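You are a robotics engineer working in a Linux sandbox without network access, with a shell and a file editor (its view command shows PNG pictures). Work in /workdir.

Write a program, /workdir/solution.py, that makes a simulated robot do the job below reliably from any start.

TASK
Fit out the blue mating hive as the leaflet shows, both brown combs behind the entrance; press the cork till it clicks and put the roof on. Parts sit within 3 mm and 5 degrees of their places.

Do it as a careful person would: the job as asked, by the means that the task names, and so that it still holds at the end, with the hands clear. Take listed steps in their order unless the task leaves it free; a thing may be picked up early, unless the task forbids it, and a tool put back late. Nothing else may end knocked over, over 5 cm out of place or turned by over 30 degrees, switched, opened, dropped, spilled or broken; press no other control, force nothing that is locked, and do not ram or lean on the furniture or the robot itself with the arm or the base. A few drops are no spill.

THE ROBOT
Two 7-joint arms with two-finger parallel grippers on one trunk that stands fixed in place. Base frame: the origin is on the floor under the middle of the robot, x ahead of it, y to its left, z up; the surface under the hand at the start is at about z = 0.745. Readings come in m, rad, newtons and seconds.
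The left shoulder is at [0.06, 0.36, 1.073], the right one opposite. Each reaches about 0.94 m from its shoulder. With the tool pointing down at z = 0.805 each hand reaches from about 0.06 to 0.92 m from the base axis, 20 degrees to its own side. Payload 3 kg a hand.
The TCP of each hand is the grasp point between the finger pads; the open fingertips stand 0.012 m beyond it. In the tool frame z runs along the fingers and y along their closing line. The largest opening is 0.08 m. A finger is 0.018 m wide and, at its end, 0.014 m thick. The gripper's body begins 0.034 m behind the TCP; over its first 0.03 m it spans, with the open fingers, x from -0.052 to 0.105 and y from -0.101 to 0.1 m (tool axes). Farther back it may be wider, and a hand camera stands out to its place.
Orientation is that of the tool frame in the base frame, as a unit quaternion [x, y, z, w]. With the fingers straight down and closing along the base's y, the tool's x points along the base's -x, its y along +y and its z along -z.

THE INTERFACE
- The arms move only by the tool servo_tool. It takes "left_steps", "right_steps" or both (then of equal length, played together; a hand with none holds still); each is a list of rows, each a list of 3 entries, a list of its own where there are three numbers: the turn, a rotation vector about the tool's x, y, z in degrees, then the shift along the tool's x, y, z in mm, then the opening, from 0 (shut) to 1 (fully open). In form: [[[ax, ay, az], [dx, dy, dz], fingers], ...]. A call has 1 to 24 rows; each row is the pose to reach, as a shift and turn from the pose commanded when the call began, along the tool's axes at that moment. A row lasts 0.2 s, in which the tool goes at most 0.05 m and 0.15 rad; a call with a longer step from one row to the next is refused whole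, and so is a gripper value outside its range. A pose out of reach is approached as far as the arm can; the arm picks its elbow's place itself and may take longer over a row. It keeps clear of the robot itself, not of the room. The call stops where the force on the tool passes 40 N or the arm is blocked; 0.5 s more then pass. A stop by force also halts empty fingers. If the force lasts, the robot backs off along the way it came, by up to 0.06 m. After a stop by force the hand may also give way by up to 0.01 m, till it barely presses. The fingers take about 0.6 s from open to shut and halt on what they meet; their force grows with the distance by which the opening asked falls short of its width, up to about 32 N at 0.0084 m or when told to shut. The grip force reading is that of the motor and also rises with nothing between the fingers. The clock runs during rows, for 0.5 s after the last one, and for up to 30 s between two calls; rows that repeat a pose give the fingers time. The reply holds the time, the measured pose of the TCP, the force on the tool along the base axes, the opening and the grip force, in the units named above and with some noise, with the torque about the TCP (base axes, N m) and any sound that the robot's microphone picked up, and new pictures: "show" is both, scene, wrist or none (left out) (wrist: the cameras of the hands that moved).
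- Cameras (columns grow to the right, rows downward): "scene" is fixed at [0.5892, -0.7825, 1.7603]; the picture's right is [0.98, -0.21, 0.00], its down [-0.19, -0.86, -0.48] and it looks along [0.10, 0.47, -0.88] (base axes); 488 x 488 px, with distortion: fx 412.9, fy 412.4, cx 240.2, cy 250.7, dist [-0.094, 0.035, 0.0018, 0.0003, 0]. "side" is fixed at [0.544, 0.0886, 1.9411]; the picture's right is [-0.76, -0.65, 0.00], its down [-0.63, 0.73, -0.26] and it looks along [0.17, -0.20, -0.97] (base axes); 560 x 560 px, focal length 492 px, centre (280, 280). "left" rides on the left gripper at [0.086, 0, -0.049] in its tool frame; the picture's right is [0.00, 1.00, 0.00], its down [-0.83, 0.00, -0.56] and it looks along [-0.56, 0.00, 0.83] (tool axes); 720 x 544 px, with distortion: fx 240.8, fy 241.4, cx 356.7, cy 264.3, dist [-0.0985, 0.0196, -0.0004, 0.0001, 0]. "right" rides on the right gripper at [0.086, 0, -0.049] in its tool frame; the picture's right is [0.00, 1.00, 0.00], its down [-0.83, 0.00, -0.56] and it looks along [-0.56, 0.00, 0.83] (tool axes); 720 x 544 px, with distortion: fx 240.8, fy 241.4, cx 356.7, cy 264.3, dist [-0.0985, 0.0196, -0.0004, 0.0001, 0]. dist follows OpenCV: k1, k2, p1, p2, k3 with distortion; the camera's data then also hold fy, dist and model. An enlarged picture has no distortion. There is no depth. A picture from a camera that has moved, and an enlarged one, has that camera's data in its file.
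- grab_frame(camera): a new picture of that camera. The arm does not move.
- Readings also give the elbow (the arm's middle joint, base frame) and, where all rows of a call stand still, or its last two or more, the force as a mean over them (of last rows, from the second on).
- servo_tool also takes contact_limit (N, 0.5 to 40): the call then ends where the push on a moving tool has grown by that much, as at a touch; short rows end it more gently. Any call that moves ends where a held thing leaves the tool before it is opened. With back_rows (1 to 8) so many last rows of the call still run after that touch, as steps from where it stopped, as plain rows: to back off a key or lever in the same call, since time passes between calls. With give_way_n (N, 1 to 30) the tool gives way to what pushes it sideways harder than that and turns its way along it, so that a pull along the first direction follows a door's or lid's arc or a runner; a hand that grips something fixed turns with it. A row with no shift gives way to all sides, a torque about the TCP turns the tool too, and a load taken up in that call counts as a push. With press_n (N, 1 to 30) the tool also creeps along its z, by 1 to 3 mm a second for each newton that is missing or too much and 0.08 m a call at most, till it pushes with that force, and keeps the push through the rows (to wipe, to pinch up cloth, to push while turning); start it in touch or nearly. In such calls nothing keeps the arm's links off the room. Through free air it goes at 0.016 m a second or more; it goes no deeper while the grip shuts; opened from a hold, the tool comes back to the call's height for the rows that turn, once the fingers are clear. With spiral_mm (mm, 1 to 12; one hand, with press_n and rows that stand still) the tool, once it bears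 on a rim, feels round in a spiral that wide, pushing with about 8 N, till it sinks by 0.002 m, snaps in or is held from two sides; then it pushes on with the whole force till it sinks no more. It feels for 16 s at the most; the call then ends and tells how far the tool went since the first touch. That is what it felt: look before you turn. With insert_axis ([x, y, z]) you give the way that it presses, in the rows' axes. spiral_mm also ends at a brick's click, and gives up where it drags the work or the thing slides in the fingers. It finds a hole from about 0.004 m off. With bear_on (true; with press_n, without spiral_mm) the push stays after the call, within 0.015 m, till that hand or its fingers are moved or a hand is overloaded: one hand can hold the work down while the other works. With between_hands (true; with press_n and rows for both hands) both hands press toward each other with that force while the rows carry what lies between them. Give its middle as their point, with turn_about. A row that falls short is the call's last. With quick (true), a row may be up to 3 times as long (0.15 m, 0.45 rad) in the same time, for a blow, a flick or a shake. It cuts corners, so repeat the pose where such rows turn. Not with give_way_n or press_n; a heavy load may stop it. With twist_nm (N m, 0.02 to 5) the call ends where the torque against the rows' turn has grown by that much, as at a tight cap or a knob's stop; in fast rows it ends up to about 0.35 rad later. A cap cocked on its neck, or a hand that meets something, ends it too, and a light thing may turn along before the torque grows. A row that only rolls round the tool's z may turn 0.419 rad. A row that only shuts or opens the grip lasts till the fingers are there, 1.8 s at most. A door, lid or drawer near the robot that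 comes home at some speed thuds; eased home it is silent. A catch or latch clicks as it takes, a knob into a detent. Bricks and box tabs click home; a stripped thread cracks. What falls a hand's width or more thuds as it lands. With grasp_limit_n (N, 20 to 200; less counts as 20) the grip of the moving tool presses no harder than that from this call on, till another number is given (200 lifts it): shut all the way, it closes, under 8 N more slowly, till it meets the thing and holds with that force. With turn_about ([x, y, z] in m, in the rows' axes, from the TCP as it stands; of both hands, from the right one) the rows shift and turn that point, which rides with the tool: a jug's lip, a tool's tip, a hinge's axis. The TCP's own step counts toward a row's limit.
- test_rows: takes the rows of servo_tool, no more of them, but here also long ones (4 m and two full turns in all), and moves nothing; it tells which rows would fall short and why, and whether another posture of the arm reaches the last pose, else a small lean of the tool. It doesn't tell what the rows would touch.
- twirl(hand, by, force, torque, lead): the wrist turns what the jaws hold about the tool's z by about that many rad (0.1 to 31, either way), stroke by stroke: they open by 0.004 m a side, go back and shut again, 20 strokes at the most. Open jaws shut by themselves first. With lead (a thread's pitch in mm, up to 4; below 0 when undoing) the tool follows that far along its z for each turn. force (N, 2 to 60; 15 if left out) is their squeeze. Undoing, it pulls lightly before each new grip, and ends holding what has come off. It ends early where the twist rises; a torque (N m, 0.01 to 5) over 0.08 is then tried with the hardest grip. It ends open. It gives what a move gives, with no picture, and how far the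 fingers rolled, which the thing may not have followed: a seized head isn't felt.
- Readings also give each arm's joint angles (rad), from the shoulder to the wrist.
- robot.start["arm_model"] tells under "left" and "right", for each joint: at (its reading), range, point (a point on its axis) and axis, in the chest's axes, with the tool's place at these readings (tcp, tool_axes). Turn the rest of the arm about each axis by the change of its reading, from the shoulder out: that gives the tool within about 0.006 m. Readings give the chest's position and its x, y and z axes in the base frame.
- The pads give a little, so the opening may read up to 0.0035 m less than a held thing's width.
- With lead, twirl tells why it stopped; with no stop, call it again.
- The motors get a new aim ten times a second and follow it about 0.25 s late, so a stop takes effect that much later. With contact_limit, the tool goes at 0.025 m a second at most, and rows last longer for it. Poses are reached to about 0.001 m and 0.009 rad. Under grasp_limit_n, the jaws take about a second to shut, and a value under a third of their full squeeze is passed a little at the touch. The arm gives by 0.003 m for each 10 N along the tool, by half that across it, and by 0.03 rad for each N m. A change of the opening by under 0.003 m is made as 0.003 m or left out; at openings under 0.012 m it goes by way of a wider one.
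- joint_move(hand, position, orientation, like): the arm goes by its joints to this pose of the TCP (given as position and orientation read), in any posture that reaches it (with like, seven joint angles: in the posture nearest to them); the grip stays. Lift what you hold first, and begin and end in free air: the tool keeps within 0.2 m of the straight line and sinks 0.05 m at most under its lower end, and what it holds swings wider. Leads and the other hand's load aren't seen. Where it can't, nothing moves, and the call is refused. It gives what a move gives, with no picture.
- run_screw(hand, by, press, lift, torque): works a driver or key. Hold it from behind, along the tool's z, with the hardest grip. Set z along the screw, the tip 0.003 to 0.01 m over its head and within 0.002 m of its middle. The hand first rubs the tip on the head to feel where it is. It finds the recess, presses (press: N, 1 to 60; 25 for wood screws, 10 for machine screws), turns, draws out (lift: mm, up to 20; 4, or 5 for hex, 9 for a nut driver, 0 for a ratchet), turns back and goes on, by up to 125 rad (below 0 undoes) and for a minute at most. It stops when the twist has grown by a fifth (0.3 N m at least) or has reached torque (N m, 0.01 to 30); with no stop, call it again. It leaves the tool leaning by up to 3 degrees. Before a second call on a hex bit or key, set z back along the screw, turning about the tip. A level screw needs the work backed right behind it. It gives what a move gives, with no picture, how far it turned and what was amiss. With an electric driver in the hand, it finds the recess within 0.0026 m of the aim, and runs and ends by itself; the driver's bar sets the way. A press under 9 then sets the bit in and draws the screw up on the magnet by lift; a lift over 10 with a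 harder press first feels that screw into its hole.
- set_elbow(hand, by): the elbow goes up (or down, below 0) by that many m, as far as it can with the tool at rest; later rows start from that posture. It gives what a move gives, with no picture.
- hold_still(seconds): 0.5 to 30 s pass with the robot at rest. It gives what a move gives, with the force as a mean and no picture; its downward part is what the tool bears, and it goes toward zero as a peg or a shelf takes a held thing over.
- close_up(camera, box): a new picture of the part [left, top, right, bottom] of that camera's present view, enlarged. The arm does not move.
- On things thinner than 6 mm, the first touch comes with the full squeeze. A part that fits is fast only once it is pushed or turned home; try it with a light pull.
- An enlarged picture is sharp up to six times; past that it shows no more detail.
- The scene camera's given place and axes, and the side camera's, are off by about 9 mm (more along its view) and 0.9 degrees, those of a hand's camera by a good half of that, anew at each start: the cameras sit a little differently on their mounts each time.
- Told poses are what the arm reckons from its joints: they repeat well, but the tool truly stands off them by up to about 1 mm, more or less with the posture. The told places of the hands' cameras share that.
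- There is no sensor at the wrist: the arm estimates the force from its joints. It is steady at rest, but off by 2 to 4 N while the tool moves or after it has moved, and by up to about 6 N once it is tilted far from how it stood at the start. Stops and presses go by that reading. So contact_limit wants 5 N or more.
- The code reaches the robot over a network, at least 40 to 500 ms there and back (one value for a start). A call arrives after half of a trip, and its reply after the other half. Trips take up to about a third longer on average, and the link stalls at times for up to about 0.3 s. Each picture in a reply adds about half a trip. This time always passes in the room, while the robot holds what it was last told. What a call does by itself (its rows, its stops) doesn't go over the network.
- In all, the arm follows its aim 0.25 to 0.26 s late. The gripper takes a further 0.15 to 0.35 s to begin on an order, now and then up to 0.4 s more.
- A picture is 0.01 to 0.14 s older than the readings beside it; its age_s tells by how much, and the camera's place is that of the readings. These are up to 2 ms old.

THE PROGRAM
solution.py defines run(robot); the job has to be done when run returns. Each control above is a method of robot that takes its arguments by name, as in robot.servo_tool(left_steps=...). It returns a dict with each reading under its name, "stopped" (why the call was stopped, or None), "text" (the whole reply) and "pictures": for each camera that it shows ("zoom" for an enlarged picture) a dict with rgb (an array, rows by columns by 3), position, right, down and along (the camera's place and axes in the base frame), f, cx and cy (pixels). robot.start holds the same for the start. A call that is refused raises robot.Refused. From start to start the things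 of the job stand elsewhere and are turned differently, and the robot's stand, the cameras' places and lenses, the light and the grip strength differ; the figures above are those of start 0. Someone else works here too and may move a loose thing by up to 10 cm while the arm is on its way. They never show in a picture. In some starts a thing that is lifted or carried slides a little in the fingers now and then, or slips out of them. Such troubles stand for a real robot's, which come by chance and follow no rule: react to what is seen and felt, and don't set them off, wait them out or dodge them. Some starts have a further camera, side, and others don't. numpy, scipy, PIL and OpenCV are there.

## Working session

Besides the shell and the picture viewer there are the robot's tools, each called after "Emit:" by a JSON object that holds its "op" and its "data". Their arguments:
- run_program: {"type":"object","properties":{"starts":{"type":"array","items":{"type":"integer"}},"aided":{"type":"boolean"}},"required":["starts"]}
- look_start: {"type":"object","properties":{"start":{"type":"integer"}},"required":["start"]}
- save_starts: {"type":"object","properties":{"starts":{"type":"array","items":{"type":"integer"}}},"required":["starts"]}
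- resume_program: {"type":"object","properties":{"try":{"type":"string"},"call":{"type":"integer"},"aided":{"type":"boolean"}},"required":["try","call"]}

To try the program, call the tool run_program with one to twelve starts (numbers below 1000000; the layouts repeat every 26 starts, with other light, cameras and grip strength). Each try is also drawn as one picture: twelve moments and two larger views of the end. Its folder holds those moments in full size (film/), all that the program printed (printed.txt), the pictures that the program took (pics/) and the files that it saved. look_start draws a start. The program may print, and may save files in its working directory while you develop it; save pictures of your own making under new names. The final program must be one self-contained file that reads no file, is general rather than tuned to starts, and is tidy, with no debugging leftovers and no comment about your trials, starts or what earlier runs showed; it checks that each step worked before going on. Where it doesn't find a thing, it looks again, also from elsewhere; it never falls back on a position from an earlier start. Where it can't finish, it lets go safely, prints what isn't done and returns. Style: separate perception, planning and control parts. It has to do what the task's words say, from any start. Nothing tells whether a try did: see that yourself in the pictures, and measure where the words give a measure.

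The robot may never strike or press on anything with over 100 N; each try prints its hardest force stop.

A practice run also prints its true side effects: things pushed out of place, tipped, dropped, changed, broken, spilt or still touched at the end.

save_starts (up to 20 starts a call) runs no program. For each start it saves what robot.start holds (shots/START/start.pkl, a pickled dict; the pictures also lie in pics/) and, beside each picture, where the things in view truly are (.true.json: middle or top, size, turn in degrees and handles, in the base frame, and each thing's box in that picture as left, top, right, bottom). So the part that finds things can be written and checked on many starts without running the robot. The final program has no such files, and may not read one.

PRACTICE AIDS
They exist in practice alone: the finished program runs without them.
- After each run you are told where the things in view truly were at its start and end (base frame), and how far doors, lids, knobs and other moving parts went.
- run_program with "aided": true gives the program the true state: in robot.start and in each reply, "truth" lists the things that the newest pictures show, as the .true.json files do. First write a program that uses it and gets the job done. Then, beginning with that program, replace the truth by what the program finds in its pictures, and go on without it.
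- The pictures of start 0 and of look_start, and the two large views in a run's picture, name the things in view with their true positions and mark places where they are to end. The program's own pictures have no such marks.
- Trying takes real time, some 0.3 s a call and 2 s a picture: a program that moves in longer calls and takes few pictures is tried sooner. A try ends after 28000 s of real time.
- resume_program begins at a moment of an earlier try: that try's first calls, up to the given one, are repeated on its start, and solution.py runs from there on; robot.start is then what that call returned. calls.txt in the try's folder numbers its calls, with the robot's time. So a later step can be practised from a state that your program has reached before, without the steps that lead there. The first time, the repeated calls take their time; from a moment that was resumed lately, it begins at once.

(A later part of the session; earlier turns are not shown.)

Emit:
{"op": "run_program", "data": {"starts": [86,98,99,100,101,102,103,104,105,106,107]}}

```text
start 86: the program ran to its end; ended at 1367 s after 498 calls; force stops 0; side effects: none; picture: runs/047_start86/film.png
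truly, at the start (base frame, m): mating hive body middle [0.832, -0.111, 0.795], turned 107.0 degrees; yellow foundation frame middle [0.845, -0.426, 0.804], turned -90.0 degrees; brown comb frame middle [0.845, -0.555, 0.804], turned -90.0 degrees; brown comb frame middle [0.845, -0.383, 0.804], turned -90.0 degrees; yellow foundation frame middle [0.845, -0.469, 0.804], turned -90.0 degrees; yellow foundation frame middle [0.845, -0.512, 0.804], turned -90.0 degrees; queen excluder middle [0.845, -0.331, 0.799], turned -90.0 degrees; hive feeder middle [0.73, -0.563, 0.799], turned 5.0 degrees; bee fondant middle [0.676, -0.46, 0.79], turned 114.0 degrees; entrance gate middle [0.631, -0.393, 0.754], turned 173.0 degrees; inner cover middle [0.738, 0.255, 0.767], turned 75.0 degrees; queen cell holder middle [0.777, -0.432, 0.766], turned -134.0 degrees; hive roof middle [0.92, 0.27, 0.788], turned -90.0 degrees; feed hole cork middle [0.735, -0.335, 0.794], turned -90.0 degrees; frame board middle [0.78, -0.445, 0.79], turned -90.0 degrees; hive roof board middle [0.85, 0.27, 0.751], turned -90.0 degrees
truly, at the end (base frame, m): mating hive body middle [0.704, -0.062, 0.795], turned 86.0 degrees; yellow foundation frame middle [0.685, -0.155, 0.799], turned -93.0 degrees; brown comb frame middle [0.688, -0.091, 0.799], turned -93.0 degrees; brown comb frame middle [0.687, -0.124, 0.799], turned -94.0 degrees; yellow foundation frame middle [0.694, -0.028, 0.799], turned -94.0 degrees; yellow foundation frame middle [0.692, -0.06, 0.799], turned -93.0 degrees; queen excluder middle [0.695, -0.008, 0.795], turned -94.0 degrees; hive feeder middle [0.698, 0.022, 0.795], turned -94.0 degrees; bee fondant middle [0.696, 0.023, 0.79], turned 86.0 degrees; entrance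 gate middle [0.76, -0.113, 0.779], turned 86.0 degrees; inner cover middle [0.692, -0.062, 0.849], turned 86.0 degrees; queen cell holder middle [0.69, -0.109, 0.837], turned 158.0 degrees; hive roof middle [0.692, -0.06, 0.862], turned -94.0 degrees; feed hole cork middle [0.698, 0.022, 0.847], turned -42.0 degrees; frame board middle [0.78, -0.446, 0.79], turned -90.0 degrees
hive: the hive is not where it was
The hive is fitted out.

start 98: the program ran to its end; ended at 744 s after 322 calls; force stops 0; side effects: none; picture: runs/047_start98/film.png
truly, at the start (base frame, m): mating hive body middle [0.699, -0.159, 0.795], turned 179.0 degrees; yellow foundation frame middle [0.795, -0.426, 0.804], turned -90.0 degrees; brown comb frame middle [0.795, -0.555, 0.804], turned -90.0 degrees; brown comb frame middle [0.795, -0.383, 0.804], turned -90.0 degrees; yellow foundation frame middle [0.795, -0.469, 0.804], turned -90.0 degrees; yellow foundation frame middle [0.795, -0.512, 0.804], turned -90.0 degrees; queen excluder middle [0.795, -0.331, 0.799], turned -90.0 degrees; hive feeder middle [0.664, -0.571, 0.799], turned 179.0 degrees; bee fondant middle [0.626, -0.467, 0.79], turned 60.0 degrees; entrance gate middle [0.613, -0.362, 0.782], turned -90.0 degrees; inner cover middle [0.667, 0.207, 0.767], turned -101.0 degrees; queen cell holder middle [0.685, -0.39, 0.784], turned -90.0 degrees; hive roof middle [0.925, 0.168, 0.786], turned -94.0 degrees; feed hole cork middle [0.685, -0.335, 0.794], turned -90.0 degrees; frame board middle [0.73, -0.445, 0.79], turned -90.0 degrees
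truly, at the end (base frame, m): mating hive body middle [0.699, -0.159, 0.795], turned 179.0 degrees; yellow foundation frame middle [0.794, -0.173, 0.799], turned -1.0 degrees; brown comb frame middle [0.762, -0.172, 0.799], turned -1.0 degrees; brown comb frame middle [0.73, -0.174, 0.799], turned -1.0 degrees; yellow foundation frame middle [0.699, -0.171, 0.799], turned -1.0 degrees; yellow foundation frame middle [0.666, -0.17, 0.799], turned -1.0 degrees; queen excluder middle [0.647, -0.17, 0.795], turned -1.0 degrees; hive feeder middle [0.614, -0.169, 0.795], turned 178.0 degrees; bee fondant middle [0.614, -0.169, 0.79], turned 177.0 degrees; entrance gate middle [0.748, -0.101, 0.779], turned 179.0 degrees; inner cover middle [0.699, -0.172, 0.849], turned 179.0 degrees; queen cell holder middle [0.746, -0.173, 0.838], turned -76.0 degrees; hive roof middle [0.699, -0.171, 0.862], turned -1.0 degrees; feed hole cork middle [0.615, -0.171, 0.847], turned -72.0 degrees; frame board middle [0.73, -0.445, 0.79], turned -90.0 degrees
The hive is fitted out.

start 99: the program ran to its end; ended at 1036 s after 438 calls; force stops 0; side effects: none; picture: runs/047_start99/film.png
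truly, at the start (base frame, m): mating hive body middle [0.77, -0.062, 0.795], turned 115.0 degrees; yellow foundation frame middle [0.836, -0.426, 0.804], turned -94.0 degrees; brown comb frame middle [0.826, -0.555, 0.804], turned -94.0 degrees; brown comb frame middle [0.839, -0.383, 0.804], turned -94.0 degrees; yellow foundation frame middle [0.833, -0.469, 0.804], turned -94.0 degrees; yellow foundation frame middle [0.83, -0.512, 0.804], turned -94.0 degrees; queen excluder middle [0.843, -0.33, 0.799], turned -94.0 degrees; hive feeder middle [0.712, -0.54, 0.799], turned -92.0 degrees; bee fondant middle [0.697, -0.455, 0.79], turned -94.0 degrees; entrance gate middle [0.644, -0.36, 0.763], turned -89.0 degrees; inner cover middle [0.76, 0.223, 0.767], turned -81.0 degrees; queen cell holder middle [0.696, -0.388, 0.78], turned -76.0 degrees; hive roof middle [0.923, 0.25, 0.788], turned -93.0 degrees; feed hole cork middle [0.733, -0.327, 0.794], turned -94.0 degrees; hive roof board middle [0.853, 0.254, 0.751], turned -93.0 degrees
truly, at the end (base frame, m): mating hive body middle [0.718, -0.092, 0.795], turned 70.0 degrees; yellow foundation frame middle [0.673, -0.177, 0.799], turned -110.0 degrees; brown comb frame middle [0.695, -0.116, 0.799], turned -110.0 degrees; brown comb frame middle [0.685, -0.147, 0.799], turned -110.0 degrees; yellow foundation frame middle [0.708, -0.087, 0.799], turned -110.0 degrees; yellow foundation frame middle [0.717, -0.056, 0.799], turned -110.0 degrees; queen excluder middle [0.724, -0.039, 0.795], turned -110.0 degrees; hive feeder middle [0.736, -0.009, 0.795], turned 69.0 degrees; bee fondant middle [0.735, -0.007, 0.79], turned 66.0 degrees; entrance gate middle [0.757, -0.157, 0.779], turned 70.0 degrees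; inner cover middle [0.707, -0.087, 0.849], turned 70.0 degrees; queen cell holder middle [0.69, -0.132, 0.838], turned -61.0 degrees; hive roof middle [0.706, -0.087, 0.862], turned -110.0 degrees; feed hole cork middle [0.736, -0.008, 0.847], turned -52.0 degrees; frame board middle [0.77, -0.44, 0.79], turned -94.0 degrees
The hive is fitted out.

start 100: the program ran to its end; ended at 484 s after 148 calls; force stops 0; side effects: none; picture: runs/047_start100/film.png
truly, at the start (base frame, m): mating hive body middle [0.746, -0.133, 0.795], turned -131.0 degrees; yellow foundation frame middle [0.83, -0.433, 0.804], turned -87.0 degrees; brown comb frame middle [0.835, -0.562, 0.804], turned -87.0 degrees; brown comb frame middle [0.828, -0.39, 0.804], turned -87.0 degrees; yellow foundation frame middle [0.831, -0.476, 0.804], turned -87.0 degrees; yellow foundation frame middle [0.833, -0.519, 0.804], turned -87.0 degrees; queen excluder middle [0.825, -0.337, 0.799], turned -87.0 degrees; hive feeder middle [0.698, -0.558, 0.799], turned -87.0 degrees; bee fondant middle [0.694, -0.478, 0.79], turned -87.0 degrees; entrance gate middle [0.664, -0.323, 0.76], turned -157.0 degrees; inner cover middle [0.721, 0.195, 0.767], turned -72.0 degrees; queen cell holder middle [0.714, -0.43, 0.783], turned -76.0 degrees; hive roof middle [0.903, 0.262, 0.788], turned -83.0 degrees; feed hole cork middle [0.716, -0.347, 0.794], turned -87.0 degrees; frame board middle [0.765, -0.455, 0.79], turned -87.0 degrees; hive roof board middle [0.833, 0.254, 0.751], turned -83.0 degrees
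truly, at the end (base frame, m): mating hive body middle [0.624, -0.274, 0.811], turned 18.0 degrees; yellow foundation frame middle [0.83, -0.433, 0.804], turned -87.0 degrees; brown comb frame middle [0.835, -0.562, 0.804], turned -87.0 degrees; brown comb frame middle [0.828, -0.39, 0.804], turned -87.0 degrees; yellow foundation frame middle [0.831, -0.476, 0.804], turned -87.0 degrees; yellow foundation frame middle [0.833, -0.519, 0.804], turned -87.0 degrees; queen excluder middle [0.825, -0.337, 0.799], turned -87.0 degrees; hive feeder middle [0.698, -0.558, 0.799], turned -87.0 degrees; bee fondant middle [0.694, -0.478, 0.79], turned -87.0 degrees; entrance gate middle [0.652, -0.322, 0.761], turned -159.0 degrees; inner cover middle [0.721, 0.195, 0.767], turned -72.0 degrees; queen cell holder middle [0.714, -0.43, 0.783], turned -75.0 degrees; hive roof middle [0.903, 0.262, 0.788], turned -83.0 degrees; feed hole cork middle [0.715, -0.348, 0.794], turned -83.0 degrees; frame board middle [0.765, -0.455, 0.79], turned -87.0 degrees
hive: the hive is not where it was
feeder: the hive was not found
feeder: the hive was not found
Not done: feeder, fondant, excluder, brown comb 1, brown comb 2, yellow frame 1, yellow frame 2, yellow frame 3, gate, inner cover, cell holder, cork, roof

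start 101: the program ran to its end; ended at 1055 s after 241 calls; force stops 1, the hardest at 40 N; side effects: none; picture: runs/047_start101/film.png
truly, at the start (base frame, m): mating hive body middle [0.78, -0.095, 0.795], turned 95.0 degrees; yellow foundation frame middle [0.788, -0.434, 0.804], turned -92.0 degrees; brown comb frame middle [0.784, -0.563, 0.804], turned -92.0 degrees; brown comb frame middle [0.789, -0.391, 0.804], turned -92.0 degrees; yellow foundation frame middle [0.787, -0.477, 0.804], turned -92.0 degrees; yellow foundation frame middle [0.785, -0.52, 0.804], turned -92.0 degrees; queen excluder middle [0.791, -0.338, 0.799], turned -92.0 degrees; hive feeder middle [0.646, -0.564, 0.799], turned -61.0 degrees; bee fondant middle [0.65, -0.468, 0.79], turned -92.0 degrees; entrance gate middle [0.593, -0.344, 0.763], turned -121.0 degrees; inner cover middle [0.666, 0.229, 0.767], turned -85.0 degrees; queen cell holder middle [0.679, -0.394, 0.784], turned -92.0 degrees; hive roof middle [0.891, 0.234, 0.788], turned -38.0 degrees; feed hole cork middle [0.681, -0.339, 0.794], turned -92.0 degrees
truly, at the end (base frame, m): mating hive body middle [0.706, -0.091, 0.795], turned 95.0 degrees; yellow foundation frame middle [0.788, -0.434, 0.804], turned -92.0 degrees; brown comb frame middle [0.784, -0.563, 0.804], turned -92.0 degrees; brown comb frame middle [0.789, -0.391, 0.804], turned -92.0 degrees; yellow foundation frame middle [0.786, -0.477, 0.804], turned -92.0 degrees; yellow foundation frame middle [0.785, -0.52, 0.804], turned -92.0 degrees; queen excluder middle [0.791, -0.338, 0.799], turned -92.0 degrees; hive feeder middle [0.685, -0.008, 0.795], turned -85.0 degrees; bee fondant middle [0.603,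 -0.577, 0.775], turned 51.0 degrees; entrance gate middle [0.593, -0.344, 0.763], turned -121.0 degrees; inner cover middle [0.666, 0.229, 0.767], turned -85.0 degrees; queen cell holder middle [0.679, -0.394, 0.784], turned -92.0 degrees; hive roof middle [0.891, 0.234, 0.788], turned -38.0 degrees; feed hole cork middle [0.681, -0.339, 0.794], turned -92.0 degrees; frame board middle [0.722, -0.45, 0.79], turned -92.0 degrees
fondant: the fondant is not where it was
fondant: the right arm did not get there: stopped in row 4 (right hand): the held thing left the tool; the commanded pose is now the measured one
fondant: no hand can get at it
fondant: no hand can get at it
fondant: no hand can get at it
fondant: no hand can get at it
fondant: no hand can get at it
fondant: no hand can get at it
fondant: no hand can get at it
fondant: no hand can get at it
fondant: no hand can get at it
fondant: no hand can get at it
fondant: no hand can get at it
fondant: no hand can get at it
fondant: no hand can get at it
Not done: fondant, excluder, brown comb 1, brown comb 2, yellow frame 1, yellow frame 2, yellow frame 3, gate, inner cover, cell holder, cork, roof

start 102: the program ran to its end; ended at 3361 s after 1344 calls; force stops 0; side effects: none; picture: runs/047_start102/film.png
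truly, at the start (base frame, m): mating hive body middle [0.71, -0.079, 0.795], turned 133.0 degrees; yellow foundation frame middle [0.778, -0.417, 0.804], turned -85.0 degrees; brown comb frame middle [0.789, -0.546, 0.804], turned -85.0 degrees; brown comb frame middle [0.774, -0.374, 0.804], turned -85.0 degrees; yellow foundation frame middle [0.782, -0.46, 0.804], turned -85.0 degrees; yellow foundation frame middle [0.785, -0.503, 0.804], turned -85.0 degrees; queen excluder middle [0.77, -0.322, 0.799], turned -85.0 degrees; hive feeder middle [0.661, -0.537, 0.799], turned 89.0 degrees; bee fondant middle [0.645, -0.468, 0.79], turned -85.0 degrees; entrance gate middle [0.591, -0.369, 0.782], turned -85.0 degrees; inner cover middle [0.663, 0.244, 0.767], turned -88.0 degrees; queen cell holder middle [0.665, -0.391, 0.784], turned -85.0 degrees; hive roof middle [0.897, 0.232, 0.788], turned 162.0 degrees; feed hole cork middle [0.66, -0.336, 0.794], turned -85.0 degrees; frame board middle [0.715, -0.442, 0.79], turned -85.0 degrees; hive roof board middle [0.8, 0.27, 0.751], turned -90.0 degrees
truly, at the end (base frame, m): mating hive body middle [0.714, -0.079, 0.795], turned 132.0 degrees; yellow foundation frame middle [0.778, -0.417, 0.804], turned -85.0 degrees; brown comb frame middle [0.789, -0.546, 0.804], turned -85.0 degrees; brown comb frame middle [0.774, -0.374, 0.804], turned -85.0 degrees; yellow foundation frame middle [0.781, -0.46, 0.804], turned -85.0 degrees; yellow foundation frame middle [0.785, -0.503, 0.804], turned -85.0 degrees; queen excluder middle [0.628, -0.224, 0.787], turned -19.0 degrees; hive feeder middle [0.647, -0.023, 0.795], turned 131.0 degrees; bee fondant middle [0.646, -0.025, 0.79], turned -50.0 degrees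; entrance gate middle [0.591, -0.369, 0.782], turned -85.0 degrees; inner cover middle [0.663, 0.244, 0.767], turned -88.0 degrees; queen cell holder middle [0.665, -0.391, 0.784], turned -85.0 degrees; hive roof middle [0.897, 0.232, 0.788], turned 162.0 degrees; feed hole cork middle [0.66, -0.336, 0.794], turned -85.0 degrees; frame board middle [0.715, -0.442, 0.79], turned -85.0 degrees
feeder: the feeder did not go in
feeder: the feeder did not go in
fondant: the fondant did not go in
fondant: the fondant did not go in
fondant: the fondant did not go in
fondant: the fondant did not go in
fondant: the fondant did not go in
fondant: the fondant did not go in
fondant: the fondant did not go in
fondant: the fondant did not go in
excluder: the excluder did not go in
excluder: the excluder did not go in
excluder: the excluder did not go in
excluder: the excluder did not go in
excluder: the excluder did not go in
excluder: the excluder did not go in
excluder: the excluder did not go in
excluder: the excluder did not go in
excluder: the excluder did not go in
excluder: the excluder did not go in
excluder: the excluder did not go in
excluder: the excluder did not go in
excluder: the excluder did not go in
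excluder: the excluder did not go in
excluder: the excluder did not go in
excluder: the excluder did not go in
Not done: excluder, brown comb 1, brown comb 2, yellow frame 1, yellow frame 2, yellow frame 3, gate, inner cover, cell holder, cork, roof

start 103: the program ran to its end; ended at 1303 s after 450 calls; force stops 0; side effects: none; picture: runs/047_start103/film.png
truly, at the start (base frame, m): mating hive body middle [0.76, -0.197, 0.795], turned -88.0 degrees; yellow foundation frame middle [0.796, -0.485, 0.804], turned -94.0 degrees; brown comb frame middle [0.787, -0.613, 0.804], turned -94.0 degrees; brown comb frame middle [0.8, -0.442, 0.804], turned -94.0 degrees; yellow foundation frame middle [0.793, -0.528, 0.804], turned -94.0 degrees; yellow foundation frame middle [0.79, -0.57, 0.804], turned -94.0 degrees; queen excluder middle [0.804, -0.389, 0.799], turned -94.0 degrees; hive feeder middle [0.638, -0.628, 0.799], turned 173.0 degrees; bee fondant middle [0.657, -0.513, 0.79], turned -94.0 degrees; entrance gate middle [0.594, -0.361, 0.754], turned -121.0 degrees; inner cover middle [0.634, 0.183, 0.764], turned -100.0 degrees; queen cell holder middle [0.689, -0.441, 0.784], turned -94.0 degrees; hive roof middle [0.874, 0.076, 0.788], turned -93.0 degrees; feed hole cork middle [0.693, -0.386, 0.794], turned -94.0 degrees; hive roof board middle [0.805, 0.199, 0.751], turned -89.0 degrees; frame board middle [0.73, -0.499, 0.79], turned -94.0 degrees
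truly, at the end (base frame, m): mating hive body middle [0.664, -0.178, 0.795], turned -88.0 degrees; yellow foundation frame middle [0.676, -0.179, 0.799], turned -89.0 degrees; brown comb frame middle [0.674, -0.147, 0.799], turned -88.0 degrees; brown comb frame middle [0.675, -0.115, 0.799], turned -89.0 degrees; yellow foundation frame middle [0.677, -0.21, 0.799], turned -88.0 degrees; yellow foundation frame middle [0.673, -0.082, 0.799], turned -88.0 degrees; queen excluder middle [0.678, -0.229, 0.795], turned -88.0 degrees; hive feeder middle [0.678, -0.262, 0.795], turned 91.0 degrees; bee fondant middle [0.678, -0.263, 0.79], turned -90.0 degrees; entrance gate middle [0.604, -0.132, 0.779], turned -88.0 degrees; inner cover middle [0.675, -0.179, 0.849], turned -88.0 degrees; queen cell holder middle [0.674, -0.132, 0.837], turned -65.0 degrees; hive roof middle [0.676, -0.176, 0.862], turned -89.0 degrees; feed hole cork middle [0.678, -0.263, 0.847], turned -95.0 degrees; frame board middle [0.736, -0.502, 0.79], turned -95.0 degrees
gate: the frame board is not where it was
inner cover: the inner cover is not where it was
The hive is fitted out.

start 104: the program ran to its end; ended at 1281 s after 447 calls; force stops 0; side effects: none; picture: runs/047_start104/film.png
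truly, at the start (base frame, m): mating hive body middle [0.718, -0.041, 0.795], turned 115.0 degrees; yellow foundation frame middle [0.808, -0.416, 0.804], turned -87.0 degrees; brown comb frame middle [0.815, -0.545, 0.804], turned -87.0 degrees; brown comb frame middle [0.805, -0.373, 0.804], turned -87.0 degrees; yellow foundation frame middle [0.81, -0.459, 0.804], turned -87.0 degrees; yellow foundation frame middle [0.813, -0.502, 0.804], turned -87.0 degrees; queen excluder middle [0.802, -0.32, 0.799], turned -87.0 degrees; hive feeder middle [0.663, -0.651, 0.77], turned 127.0 degrees; bee fondant middle [0.668, -0.441, 0.79], turned -93.0 degrees; entrance gate middle [0.594, -0.309, 0.751], turned -9.0 degrees; inner cover middle [0.72, 0.27, 0.767], turned -90.0 degrees; queen cell holder middle [0.658, -0.39, 0.78], turned -64.0 degrees; hive roof middle [0.87, 0.27, 0.788], turned -90.0 degrees; feed hole cork middle [0.692, -0.331, 0.794], turned -87.0 degrees; hive roof board middle [0.8, 0.27, 0.751], turned -90.0 degrees
truly, at the end (base frame, m): mating hive body middle [0.718, -0.041, 0.795], turned 115.0 degrees; yellow foundation frame middle [0.747, -0.132, 0.799], turned -64.0 degrees; brown comb frame middle [0.733, -0.103, 0.799], turned -65.0 degrees; brown comb frame middle [0.718, -0.074, 0.799], turned -65.0 degrees; yellow foundation frame middle [0.692, -0.016, 0.799], turned -64.0 degrees; yellow foundation frame middle [0.706, -0.046, 0.799], turned -65.0 degrees; queen excluder middle [0.685, 0.001, 0.795], turned -64.0 degrees; hive feeder middle [0.67, 0.029, 0.795], turned -64.0 degrees; bee fondant middle [0.669, 0.03, 0.79], turned -64.0 degrees; entrance gate middle [0.791, -0.058, 0.779], turned 115.0 degrees; inner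 cover middle [0.706, -0.046, 0.849], turned 116.0 degrees; queen cell holder middle [0.726, -0.09, 0.838], turned -48.0 degrees; hive roof middle [0.706, -0.046, 0.862], turned -65.0 degrees; feed hole cork middle [0.669, 0.03, 0.847], turned -59.0 degrees; frame board middle [0.744, -0.438, 0.79], turned -87.0 degrees
The hive is fitted out.

start 105: the program ran to its end; ended at 808 s after 344 calls; force stops 0; side effects: none; picture: runs/047_start105/film.png
truly, at the start (base frame, m): mating hive body middle [0.699, -0.235, 0.795], turned -14.0 degrees; yellow foundation frame middle [0.795, -0.526, 0.804], turned -90.0 degrees; brown comb frame middle [0.795, -0.655, 0.804], turned -90.0 degrees; brown comb frame middle [0.795, -0.483, 0.804], turned -90.0 degrees; yellow foundation frame middle [0.795, -0.569, 0.804], turned -90.0 degrees; yellow foundation frame middle [0.795, -0.612, 0.804], turned -90.0 degrees; queen excluder middle [0.795, -0.43, 0.799], turned -90.0 degrees; hive feeder middle [0.625, -0.663, 0.799], turned 76.0 degrees; bee fondant middle [0.658, -0.565, 0.79], turned -90.0 degrees; entrance gate middle [0.613, -0.462, 0.782], turned -90.0 degrees; inner cover middle [0.666, 0.03, 0.767], turned 105.0 degrees; queen cell holder middle [0.638, -0.518, 0.766], turned -45.0 degrees; hive roof middle [0.861, 0.108, 0.788], turned -43.0 degrees; feed hole cork middle [0.685, -0.435, 0.794], turned -90.0 degrees; hive roof board middle [0.773, 0.157, 0.751], turned -73.0 degrees; frame board middle [0.73, -0.545, 0.79], turned -90.0 degrees
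truly, at the end (base frame, m): mating hive body middle [0.699, -0.229, 0.795], turned -16.0 degrees; yellow foundation frame middle [0.703, -0.218, 0.799], turned -16.0 degrees; brown comb frame middle [0.673, -0.207, 0.799], turned -16.0 degrees; brown comb frame middle [0.642, -0.2, 0.799], turned -16.0 degrees; yellow foundation frame middle [0.734, -0.226, 0.799], turned -16.0 degrees; yellow foundation frame middle [0.612, -0.191, 0.799], turned -16.0 degrees; queen excluder middle [0.752, -0.232, 0.795], turned -16.0 degrees; hive feeder middle [0.784, -0.241, 0.795], turned 164.0 degrees; bee fondant middle [0.784, -0.241, 0.79], turned -16.0 degrees; entrance gate middle [0.638, -0.273, 0.779], turned -16.0 degrees; inner cover middle [0.703, -0.217, 0.849], turned -17.0 degrees; queen cell holder middle [0.657, -0.204, 0.837], turned 50.0 degrees; hive roof middle [0.703, -0.216, 0.862], turned -16.0 degrees; feed hole cork middle [0.784, -0.241, 0.847], turned -76.0 degrees; frame board middle [0.73, -0.545, 0.79], turned -90.0 degrees
gate: the gate did not go in
The hive is fitted out.

start 106: the program ran to its end; ended at 1495 s after 553 calls; force stops 0; side effects: none; picture: runs/047_start106/film.png
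truly, at the start (base frame, m): mating hive body middle [0.726, -0.172, 0.795], turned -107.0 degrees; yellow foundation frame middle [0.791, -0.513, 0.804], turned -91.0 degrees; brown comb frame middle [0.789, -0.642, 0.804], turned -91.0 degrees; brown comb frame middle [0.792, -0.47, 0.804], turned -91.0 degrees; yellow foundation frame middle [0.791, -0.556, 0.804], turned -91.0 degrees; yellow foundation frame middle [0.79, -0.599, 0.804], turned -91.0 degrees; queen excluder middle [0.793, -0.417, 0.799], turned -91.0 degrees; hive feeder middle [0.652, -0.63, 0.799], turned -91.0 degrees; bee fondant middle [0.654, -0.55, 0.79], turned -91.0 degrees; entrance gate middle [0.56, -0.396, 0.758], turned -7.0 degrees; inner cover middle [0.696, 0.098, 0.767], turned 98.0 degrees; queen cell holder middle [0.706, -0.499, 0.784], turned 143.0 degrees; hive roof middle [0.921, 0.078, 0.786], turned 90.0 degrees; feed hole cork middle [0.683, -0.42, 0.794], turned -91.0 degrees; hive roof board middle [0.805, 0.155, 0.751], turned -82.0 degrees
truly, at the end (base frame, m): mating hive body middle [0.704, -0.163, 0.795], turned -7.0 degrees; yellow foundation frame middle [0.611, -0.139, 0.799], turned -7.0 degrees; brown comb frame middle [0.674, -0.147, 0.799], turned -7.0 degrees; brown comb frame middle [0.643, -0.143, 0.799], turned -7.0 degrees; yellow foundation frame middle [0.706, -0.151, 0.799], turned -7.0 degrees; yellow foundation frame middle [0.738, -0.155, 0.799], turned -7.0 degrees; queen excluder middle [0.757, -0.158, 0.795], turned -7.0 degrees; hive feeder middle [0.789, -0.162, 0.795], turned -6.0 degrees; bee fondant middle [0.79, -0.162, 0.79], turned -5.0 degrees; entrance gate middle [0.65, -0.216, 0.779], turned -7.0 degrees; inner cover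 middle [0.704, -0.152, 0.849], turned -7.0 degrees; queen cell holder middle [0.657, -0.146, 0.837], turned 163.0 degrees; hive roof middle [0.705, -0.151, 0.862], turned 173.0 degrees; feed hole cork middle [0.788, -0.162, 0.847], turned -55.0 degrees; frame board middle [0.726, -0.531, 0.79], turned -91.0 degrees
cell holder: the jaws missed the cell holder
The hive is fitted out.

start 107: the program ran to its end; ended at 952 s after 401 calls; force stops 0; side effects: none; picture: runs/047_start107/film.png
truly, at the start (base frame, m): mating hive body middle [0.732, -0.14, 0.795], turned -47.0 degrees; yellow foundation frame middle [0.8, -0.48, 0.804], turned -91.0 degrees; brown comb frame middle [0.798, -0.609, 0.804], turned -91.0 degrees; brown comb frame middle [0.801, -0.437, 0.804], turned -91.0 degrees; yellow foundation frame middle [0.8, -0.523, 0.804], turned -91.0 degrees; yellow foundation frame middle [0.799, -0.566, 0.804], turned -91.0 degrees; queen excluder middle [0.802, -0.385, 0.799], turned -91.0 degrees; hive feeder middle [0.661, -0.597, 0.799], turned -91.0 degrees; bee fondant middle [0.645, -0.493, 0.79], turned -105.0 degrees; entrance gate middle [0.621, -0.345, 0.757], turned 0.0 degrees; inner cover middle [0.69, 0.178, 0.767], turned 101.0 degrees; queen cell holder middle [0.658, -0.427, 0.78], turned 177.0 degrees; hive roof middle [0.93, 0.184, 0.788], turned 39.0 degrees; feed hole cork middle [0.692, -0.388, 0.794], turned -91.0 degrees; frame board middle [0.735, -0.499, 0.79], turned -91.0 degrees
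truly, at the end (base frame, m): mating hive body middle [0.733, -0.14, 0.795], turned -48.0 degrees; yellow foundation frame middle [0.765, -0.155, 0.799], turned -48.0 degrees; brown comb frame middle [0.722, -0.109, 0.799], turned -47.0 degrees; brown comb frame middle [0.701, -0.085, 0.799], turned -48.0 degrees; yellow foundation frame middle [0.679, -0.061, 0.799], turned -48.0 degrees; yellow foundation frame middle [0.743, -0.132, 0.799], turned -48.0 degrees; queen excluder middle [0.778, -0.17, 0.795], turned -48.0 degrees; hive feeder middle [0.8, -0.192, 0.795], turned -48.0 degrees; bee fondant middle [0.799, -0.194, 0.79], turned -48.0 degrees; entrance gate middle [0.658, -0.145, 0.779], turned -48.0 degrees; inner cover middle [0.743, -0.133, 0.849], turned -48.0 degrees; queen cell holder middle [0.71, -0.099, 0.838], turned -168.0 degrees; hive roof middle [0.743, -0.133, 0.862], turned -48.0 degrees; feed hole cork middle [0.8, -0.196, 0.847], turned -60.0 degrees; frame board middle [0.735, -0.499, 0.79], turned -91.0 degrees
brown comb 2: the right arm did not get there: stopped in row 7 (right hand): the held thing left the tool; the commanded pose is now the measured one
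The hive is fitted out.
```

```bash
cd /workdir; for d in runs/047*; do echo "== $d $(stat -c %y $d | cut -c12-19)"; cut -c1-130 $d/printed.txt | uniq -c | head -14; done
```

```text
== runs/047_start100 06:54:57
      1 hive: the hive is not where it was
      2 feeder: the hive was not found
      1 Not done: feeder, fondant, excluder, brown comb 1, brown comb 2, yellow frame 1, yellow frame 2, yellow frame 3, gate, inner cover
== runs/047_start101 07:17:52
      1 fondant: the fondant is not where it was
      1 fondant: the right arm did not get there: stopped in row 4 (right hand): the held thing left the tool; the commanded pose is now t
     13 fondant: no hand can get at it
      1 Not done: fondant, excluder, brown comb 1, brown comb 2, yellow frame 1, yellow frame 2, yellow frame 3, gate, inner cover, cell h
== runs/047_start102 08:31:28
      2 feeder: the feeder did not go in
      8 fondant: the fondant did not go in
     16 excluder: the excluder did not go in
      1 Not done: excluder, brown comb 1, brown comb 2, yellow frame 1, yellow frame 2, yellow frame 3, gate, inner cover, cell holder, co
== runs/047_start103 07:16:04
      1 gate: the frame board is not where it was
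      1 inner cover: the inner cover is not where it was
      1 The hive is fitted out.
== runs/047_start104 07:15:11
      1 The hive is fitted out.
== runs/047_start105 07:04:39
      1 gate: the gate did not go in
      1 The hive is fitted out.
== runs/047_start106 07:21:15
      1 cell holder: the jaws missed the cell holder
      1 The hive is fitted out.
== runs/047_start107 07:09:54
      1 brown comb 2: the right arm did not get there: stopped in row 7 (right hand): the held thing left the tool; the commanded pose is 
      1 The hive is fitted out.
== runs/047_start86 07:20:51
      1 hive: the hive is not where it was
      1 The hive is fitted out.
== runs/047_start98 07:02:47
      1 The hive is fitted out.
== runs/047_start99 07:10:57
      1 The hive is fitted out.
```

```bash
cd /workdir; cmp solution.py runs/047_start107/solution.py && echo "solution.py is the file that ran in 047"
cat > /tmp/e047.txt <<'EOF'
86 704 -62 795 86 685 -155 799 -93 688 -91 799 -93 687 -124 799 -94 694 -28 799 -94 692 -60 799 -93 695 -8 795 -94 698 22 795 -94 696 23 790 86 760 -113 779 86 692 -62 849 86 690 -109 837 158 692 -60 862 -94 698 22 847 -42
98 699 -159 795 179 794 -173 799 -1 762 -172 799 -1 730 -174 799 -1 699 -171 799 -1 666 -170 799 -1 647 -170 795 -1 614 -169 795 178 614 -169 790 177 748 -101 779 179 699 -172 849 179 746 -173 838 -76 699 -171 862 -1 615 -171 847 -72
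99 718 -92 795 70 673 -177 799 -110 695 -116 799 -110 685 -147 799 -110 708 -87 799 -110 717 -56 799 -110 724 -39 795 -110 736 -9 795 69 735 -7 790 66 757 -157 779 70 707 -87 849 70 690 -132 838 -61 706 -87 862 -110 736 -8 847 -52
103 664 -178 795 -88 676 -179 799 -89 674 -147 799 -88 675 -115 799 -89 677 -210 799 -88 673 -82 799 -88 678 -229 795 -88 678 -262 795 91 678 -263 790 -90 604 -132 779 -88 675 -179 849 -88 674 -132 837 -65 676 -176 862 -89 678 -263 847 -95
104 718 -41 795 115 747 -132 799 -64 733 -103 799 -65 718 -74 799 -65 692 -16 799 -64 706 -46 799 -65 685 1 795 -64 670 29 795 -64 669 30 790 -64 791 -58 779 115 706 -46 849 116 726 -90 838 -48 706 -46 862 -65 669 30 847 -59
105 699 -229 795 -16 703 -218 799 -16 673 -207 799 -16 642 -200 799 -16 734 -226 799 -16 612 -191 799 -16 752 -232 795 -16 784 -241 795 164 784 -241 790 -16 638 -273 779 -16 703 -217 849 -17 657 -204 837 50 703 -216 862 -16 784 -241 847 -76
106 704 -163 795 -7 611 -139 799 -7 674 -147 799 -7 643 -143 799 -7 706 -151 799 -7 738 -155 799 -7 757 -158 795 -7 789 -162 795 -6 790 -162 790 -5 650 -216 779 -7 704 -152 849 -7 657 -146 837 163 705 -151 862 173 788 -162 847 -55
107 733 -140 795 -48 765 -155 799 -48 722 -109 799 -47 701 -85 799 -48 679 -61 799 -48 743 -132 799 -48 778 -170 795 -48 800 -192 795 -48 799 -194 790 -48 658 -145 779 -48 743 -133 849 -48 710 -99 838 -168 743 -133 862 -48 800 -196 847 -60
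EOF
python3 chk.py /tmp/e047.txt
```

```text
solution.py is the file that ran in 047
86 slots ok | worst holder 2.2 [-0.9, -1.8, -1.0], feeder 1.8 [-1.6, -0.7, 0.0] | worst turn 1.0
98 slots ok | worst B 2.0 [-0.3, 2.0, 0.0], cork 1.6 [-1.2, 1.0, 0.0] | worst turn 2.0
99 slots ok | worst Y 1.4 [0.3, -1.4, 0.0], feeder 1.3 [-0.8, -1.0, 0.0] | worst turn 4.0
103 slots ok | worst cover 2.1 [1.4, -1.5, 0.0], holder 1.9 [1.4, -0.9, -1.0] | worst turn 2.0
104 slots ok | worst feeder 1.9 [-1.3, 1.4, 0.0], fondant 1.9 [0.1, 1.9, 0.0] | worst turn 1.0
105 slots ok | worst B 1.5 [-0.1, 1.5, 0.0], gate 1.2 [0.5, -1.1, 0.0] | worst turn 1.0
106 slots ok | worst holder 2.4 [-1.7, -1.4, -1.0], cork 2.2 [-1.7, -1.3, 0.0] | worst turn 2.0
107 slots ok | worst feeder 2.9 [-1.5, 2.5, 0.0], holder 2.4 [1.1, -2.2, 0.0] | worst turn 1.0
```

View /workdir/runs/047_start100/film.png

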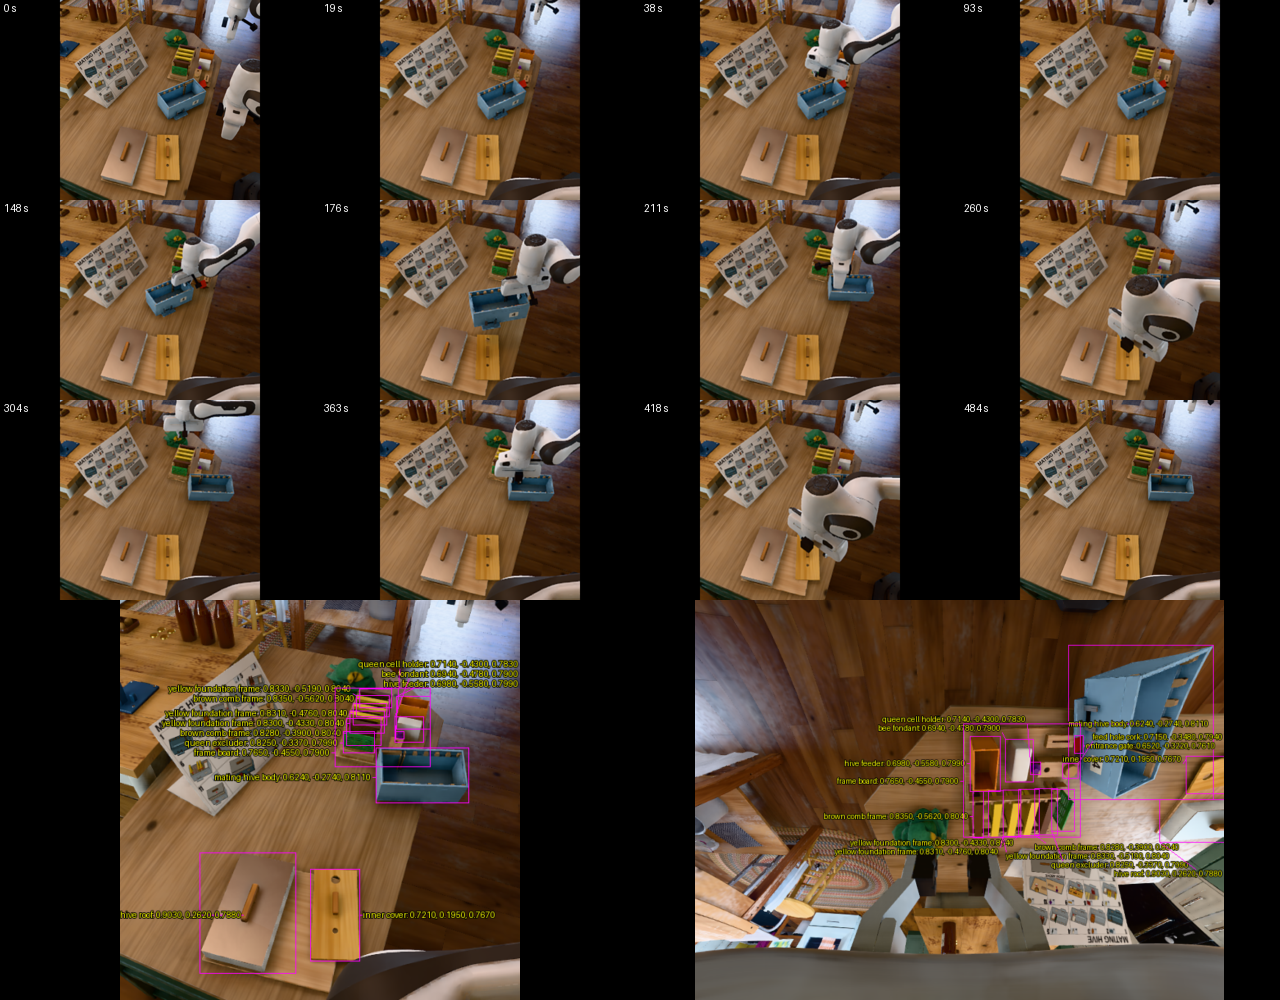

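View /workdir/runs/047_start101/film.png

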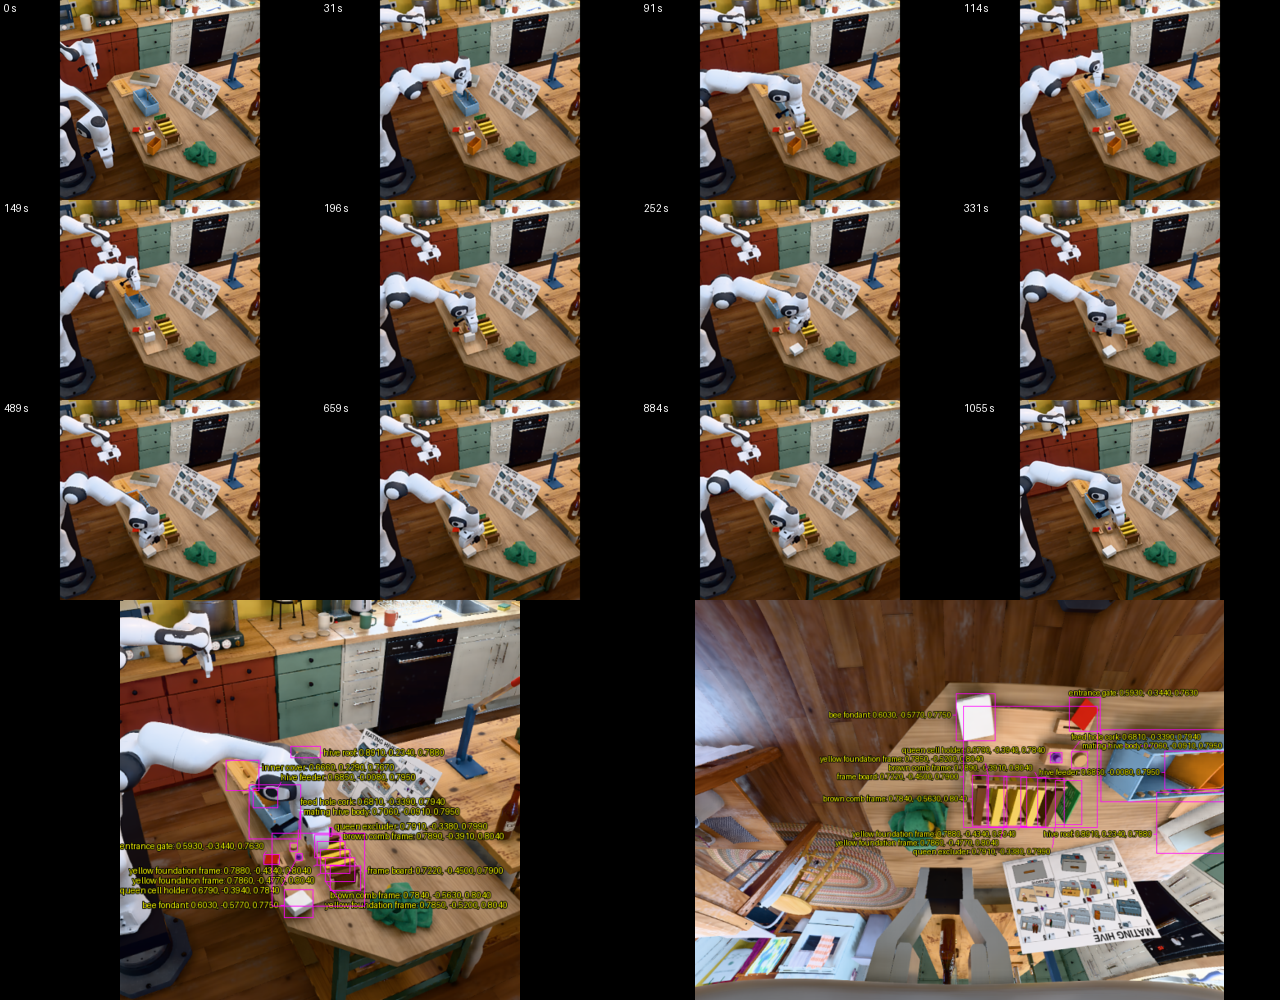

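View /workdir/runs/047_start102/film.png

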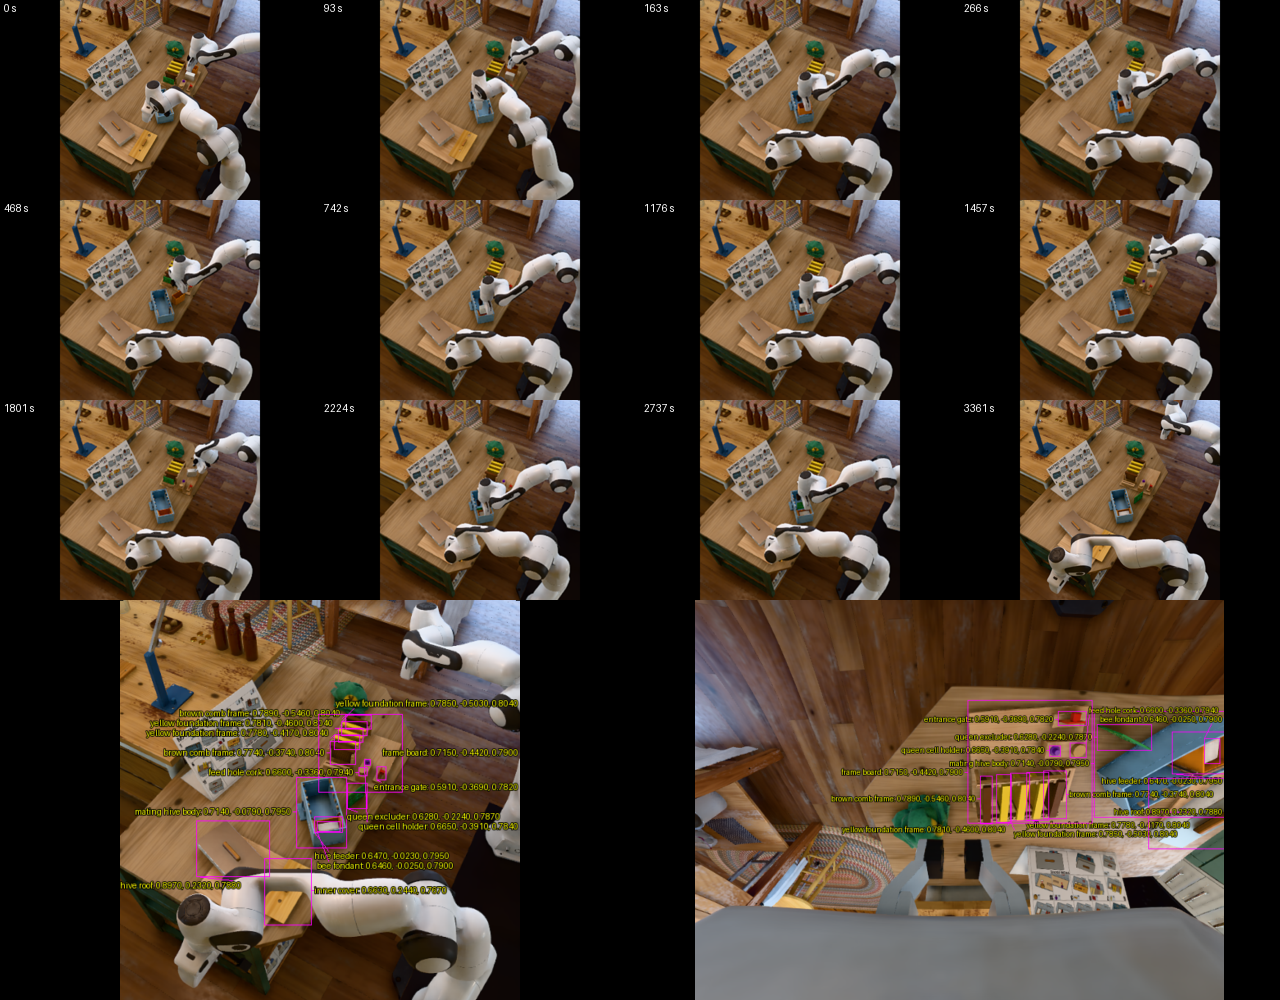

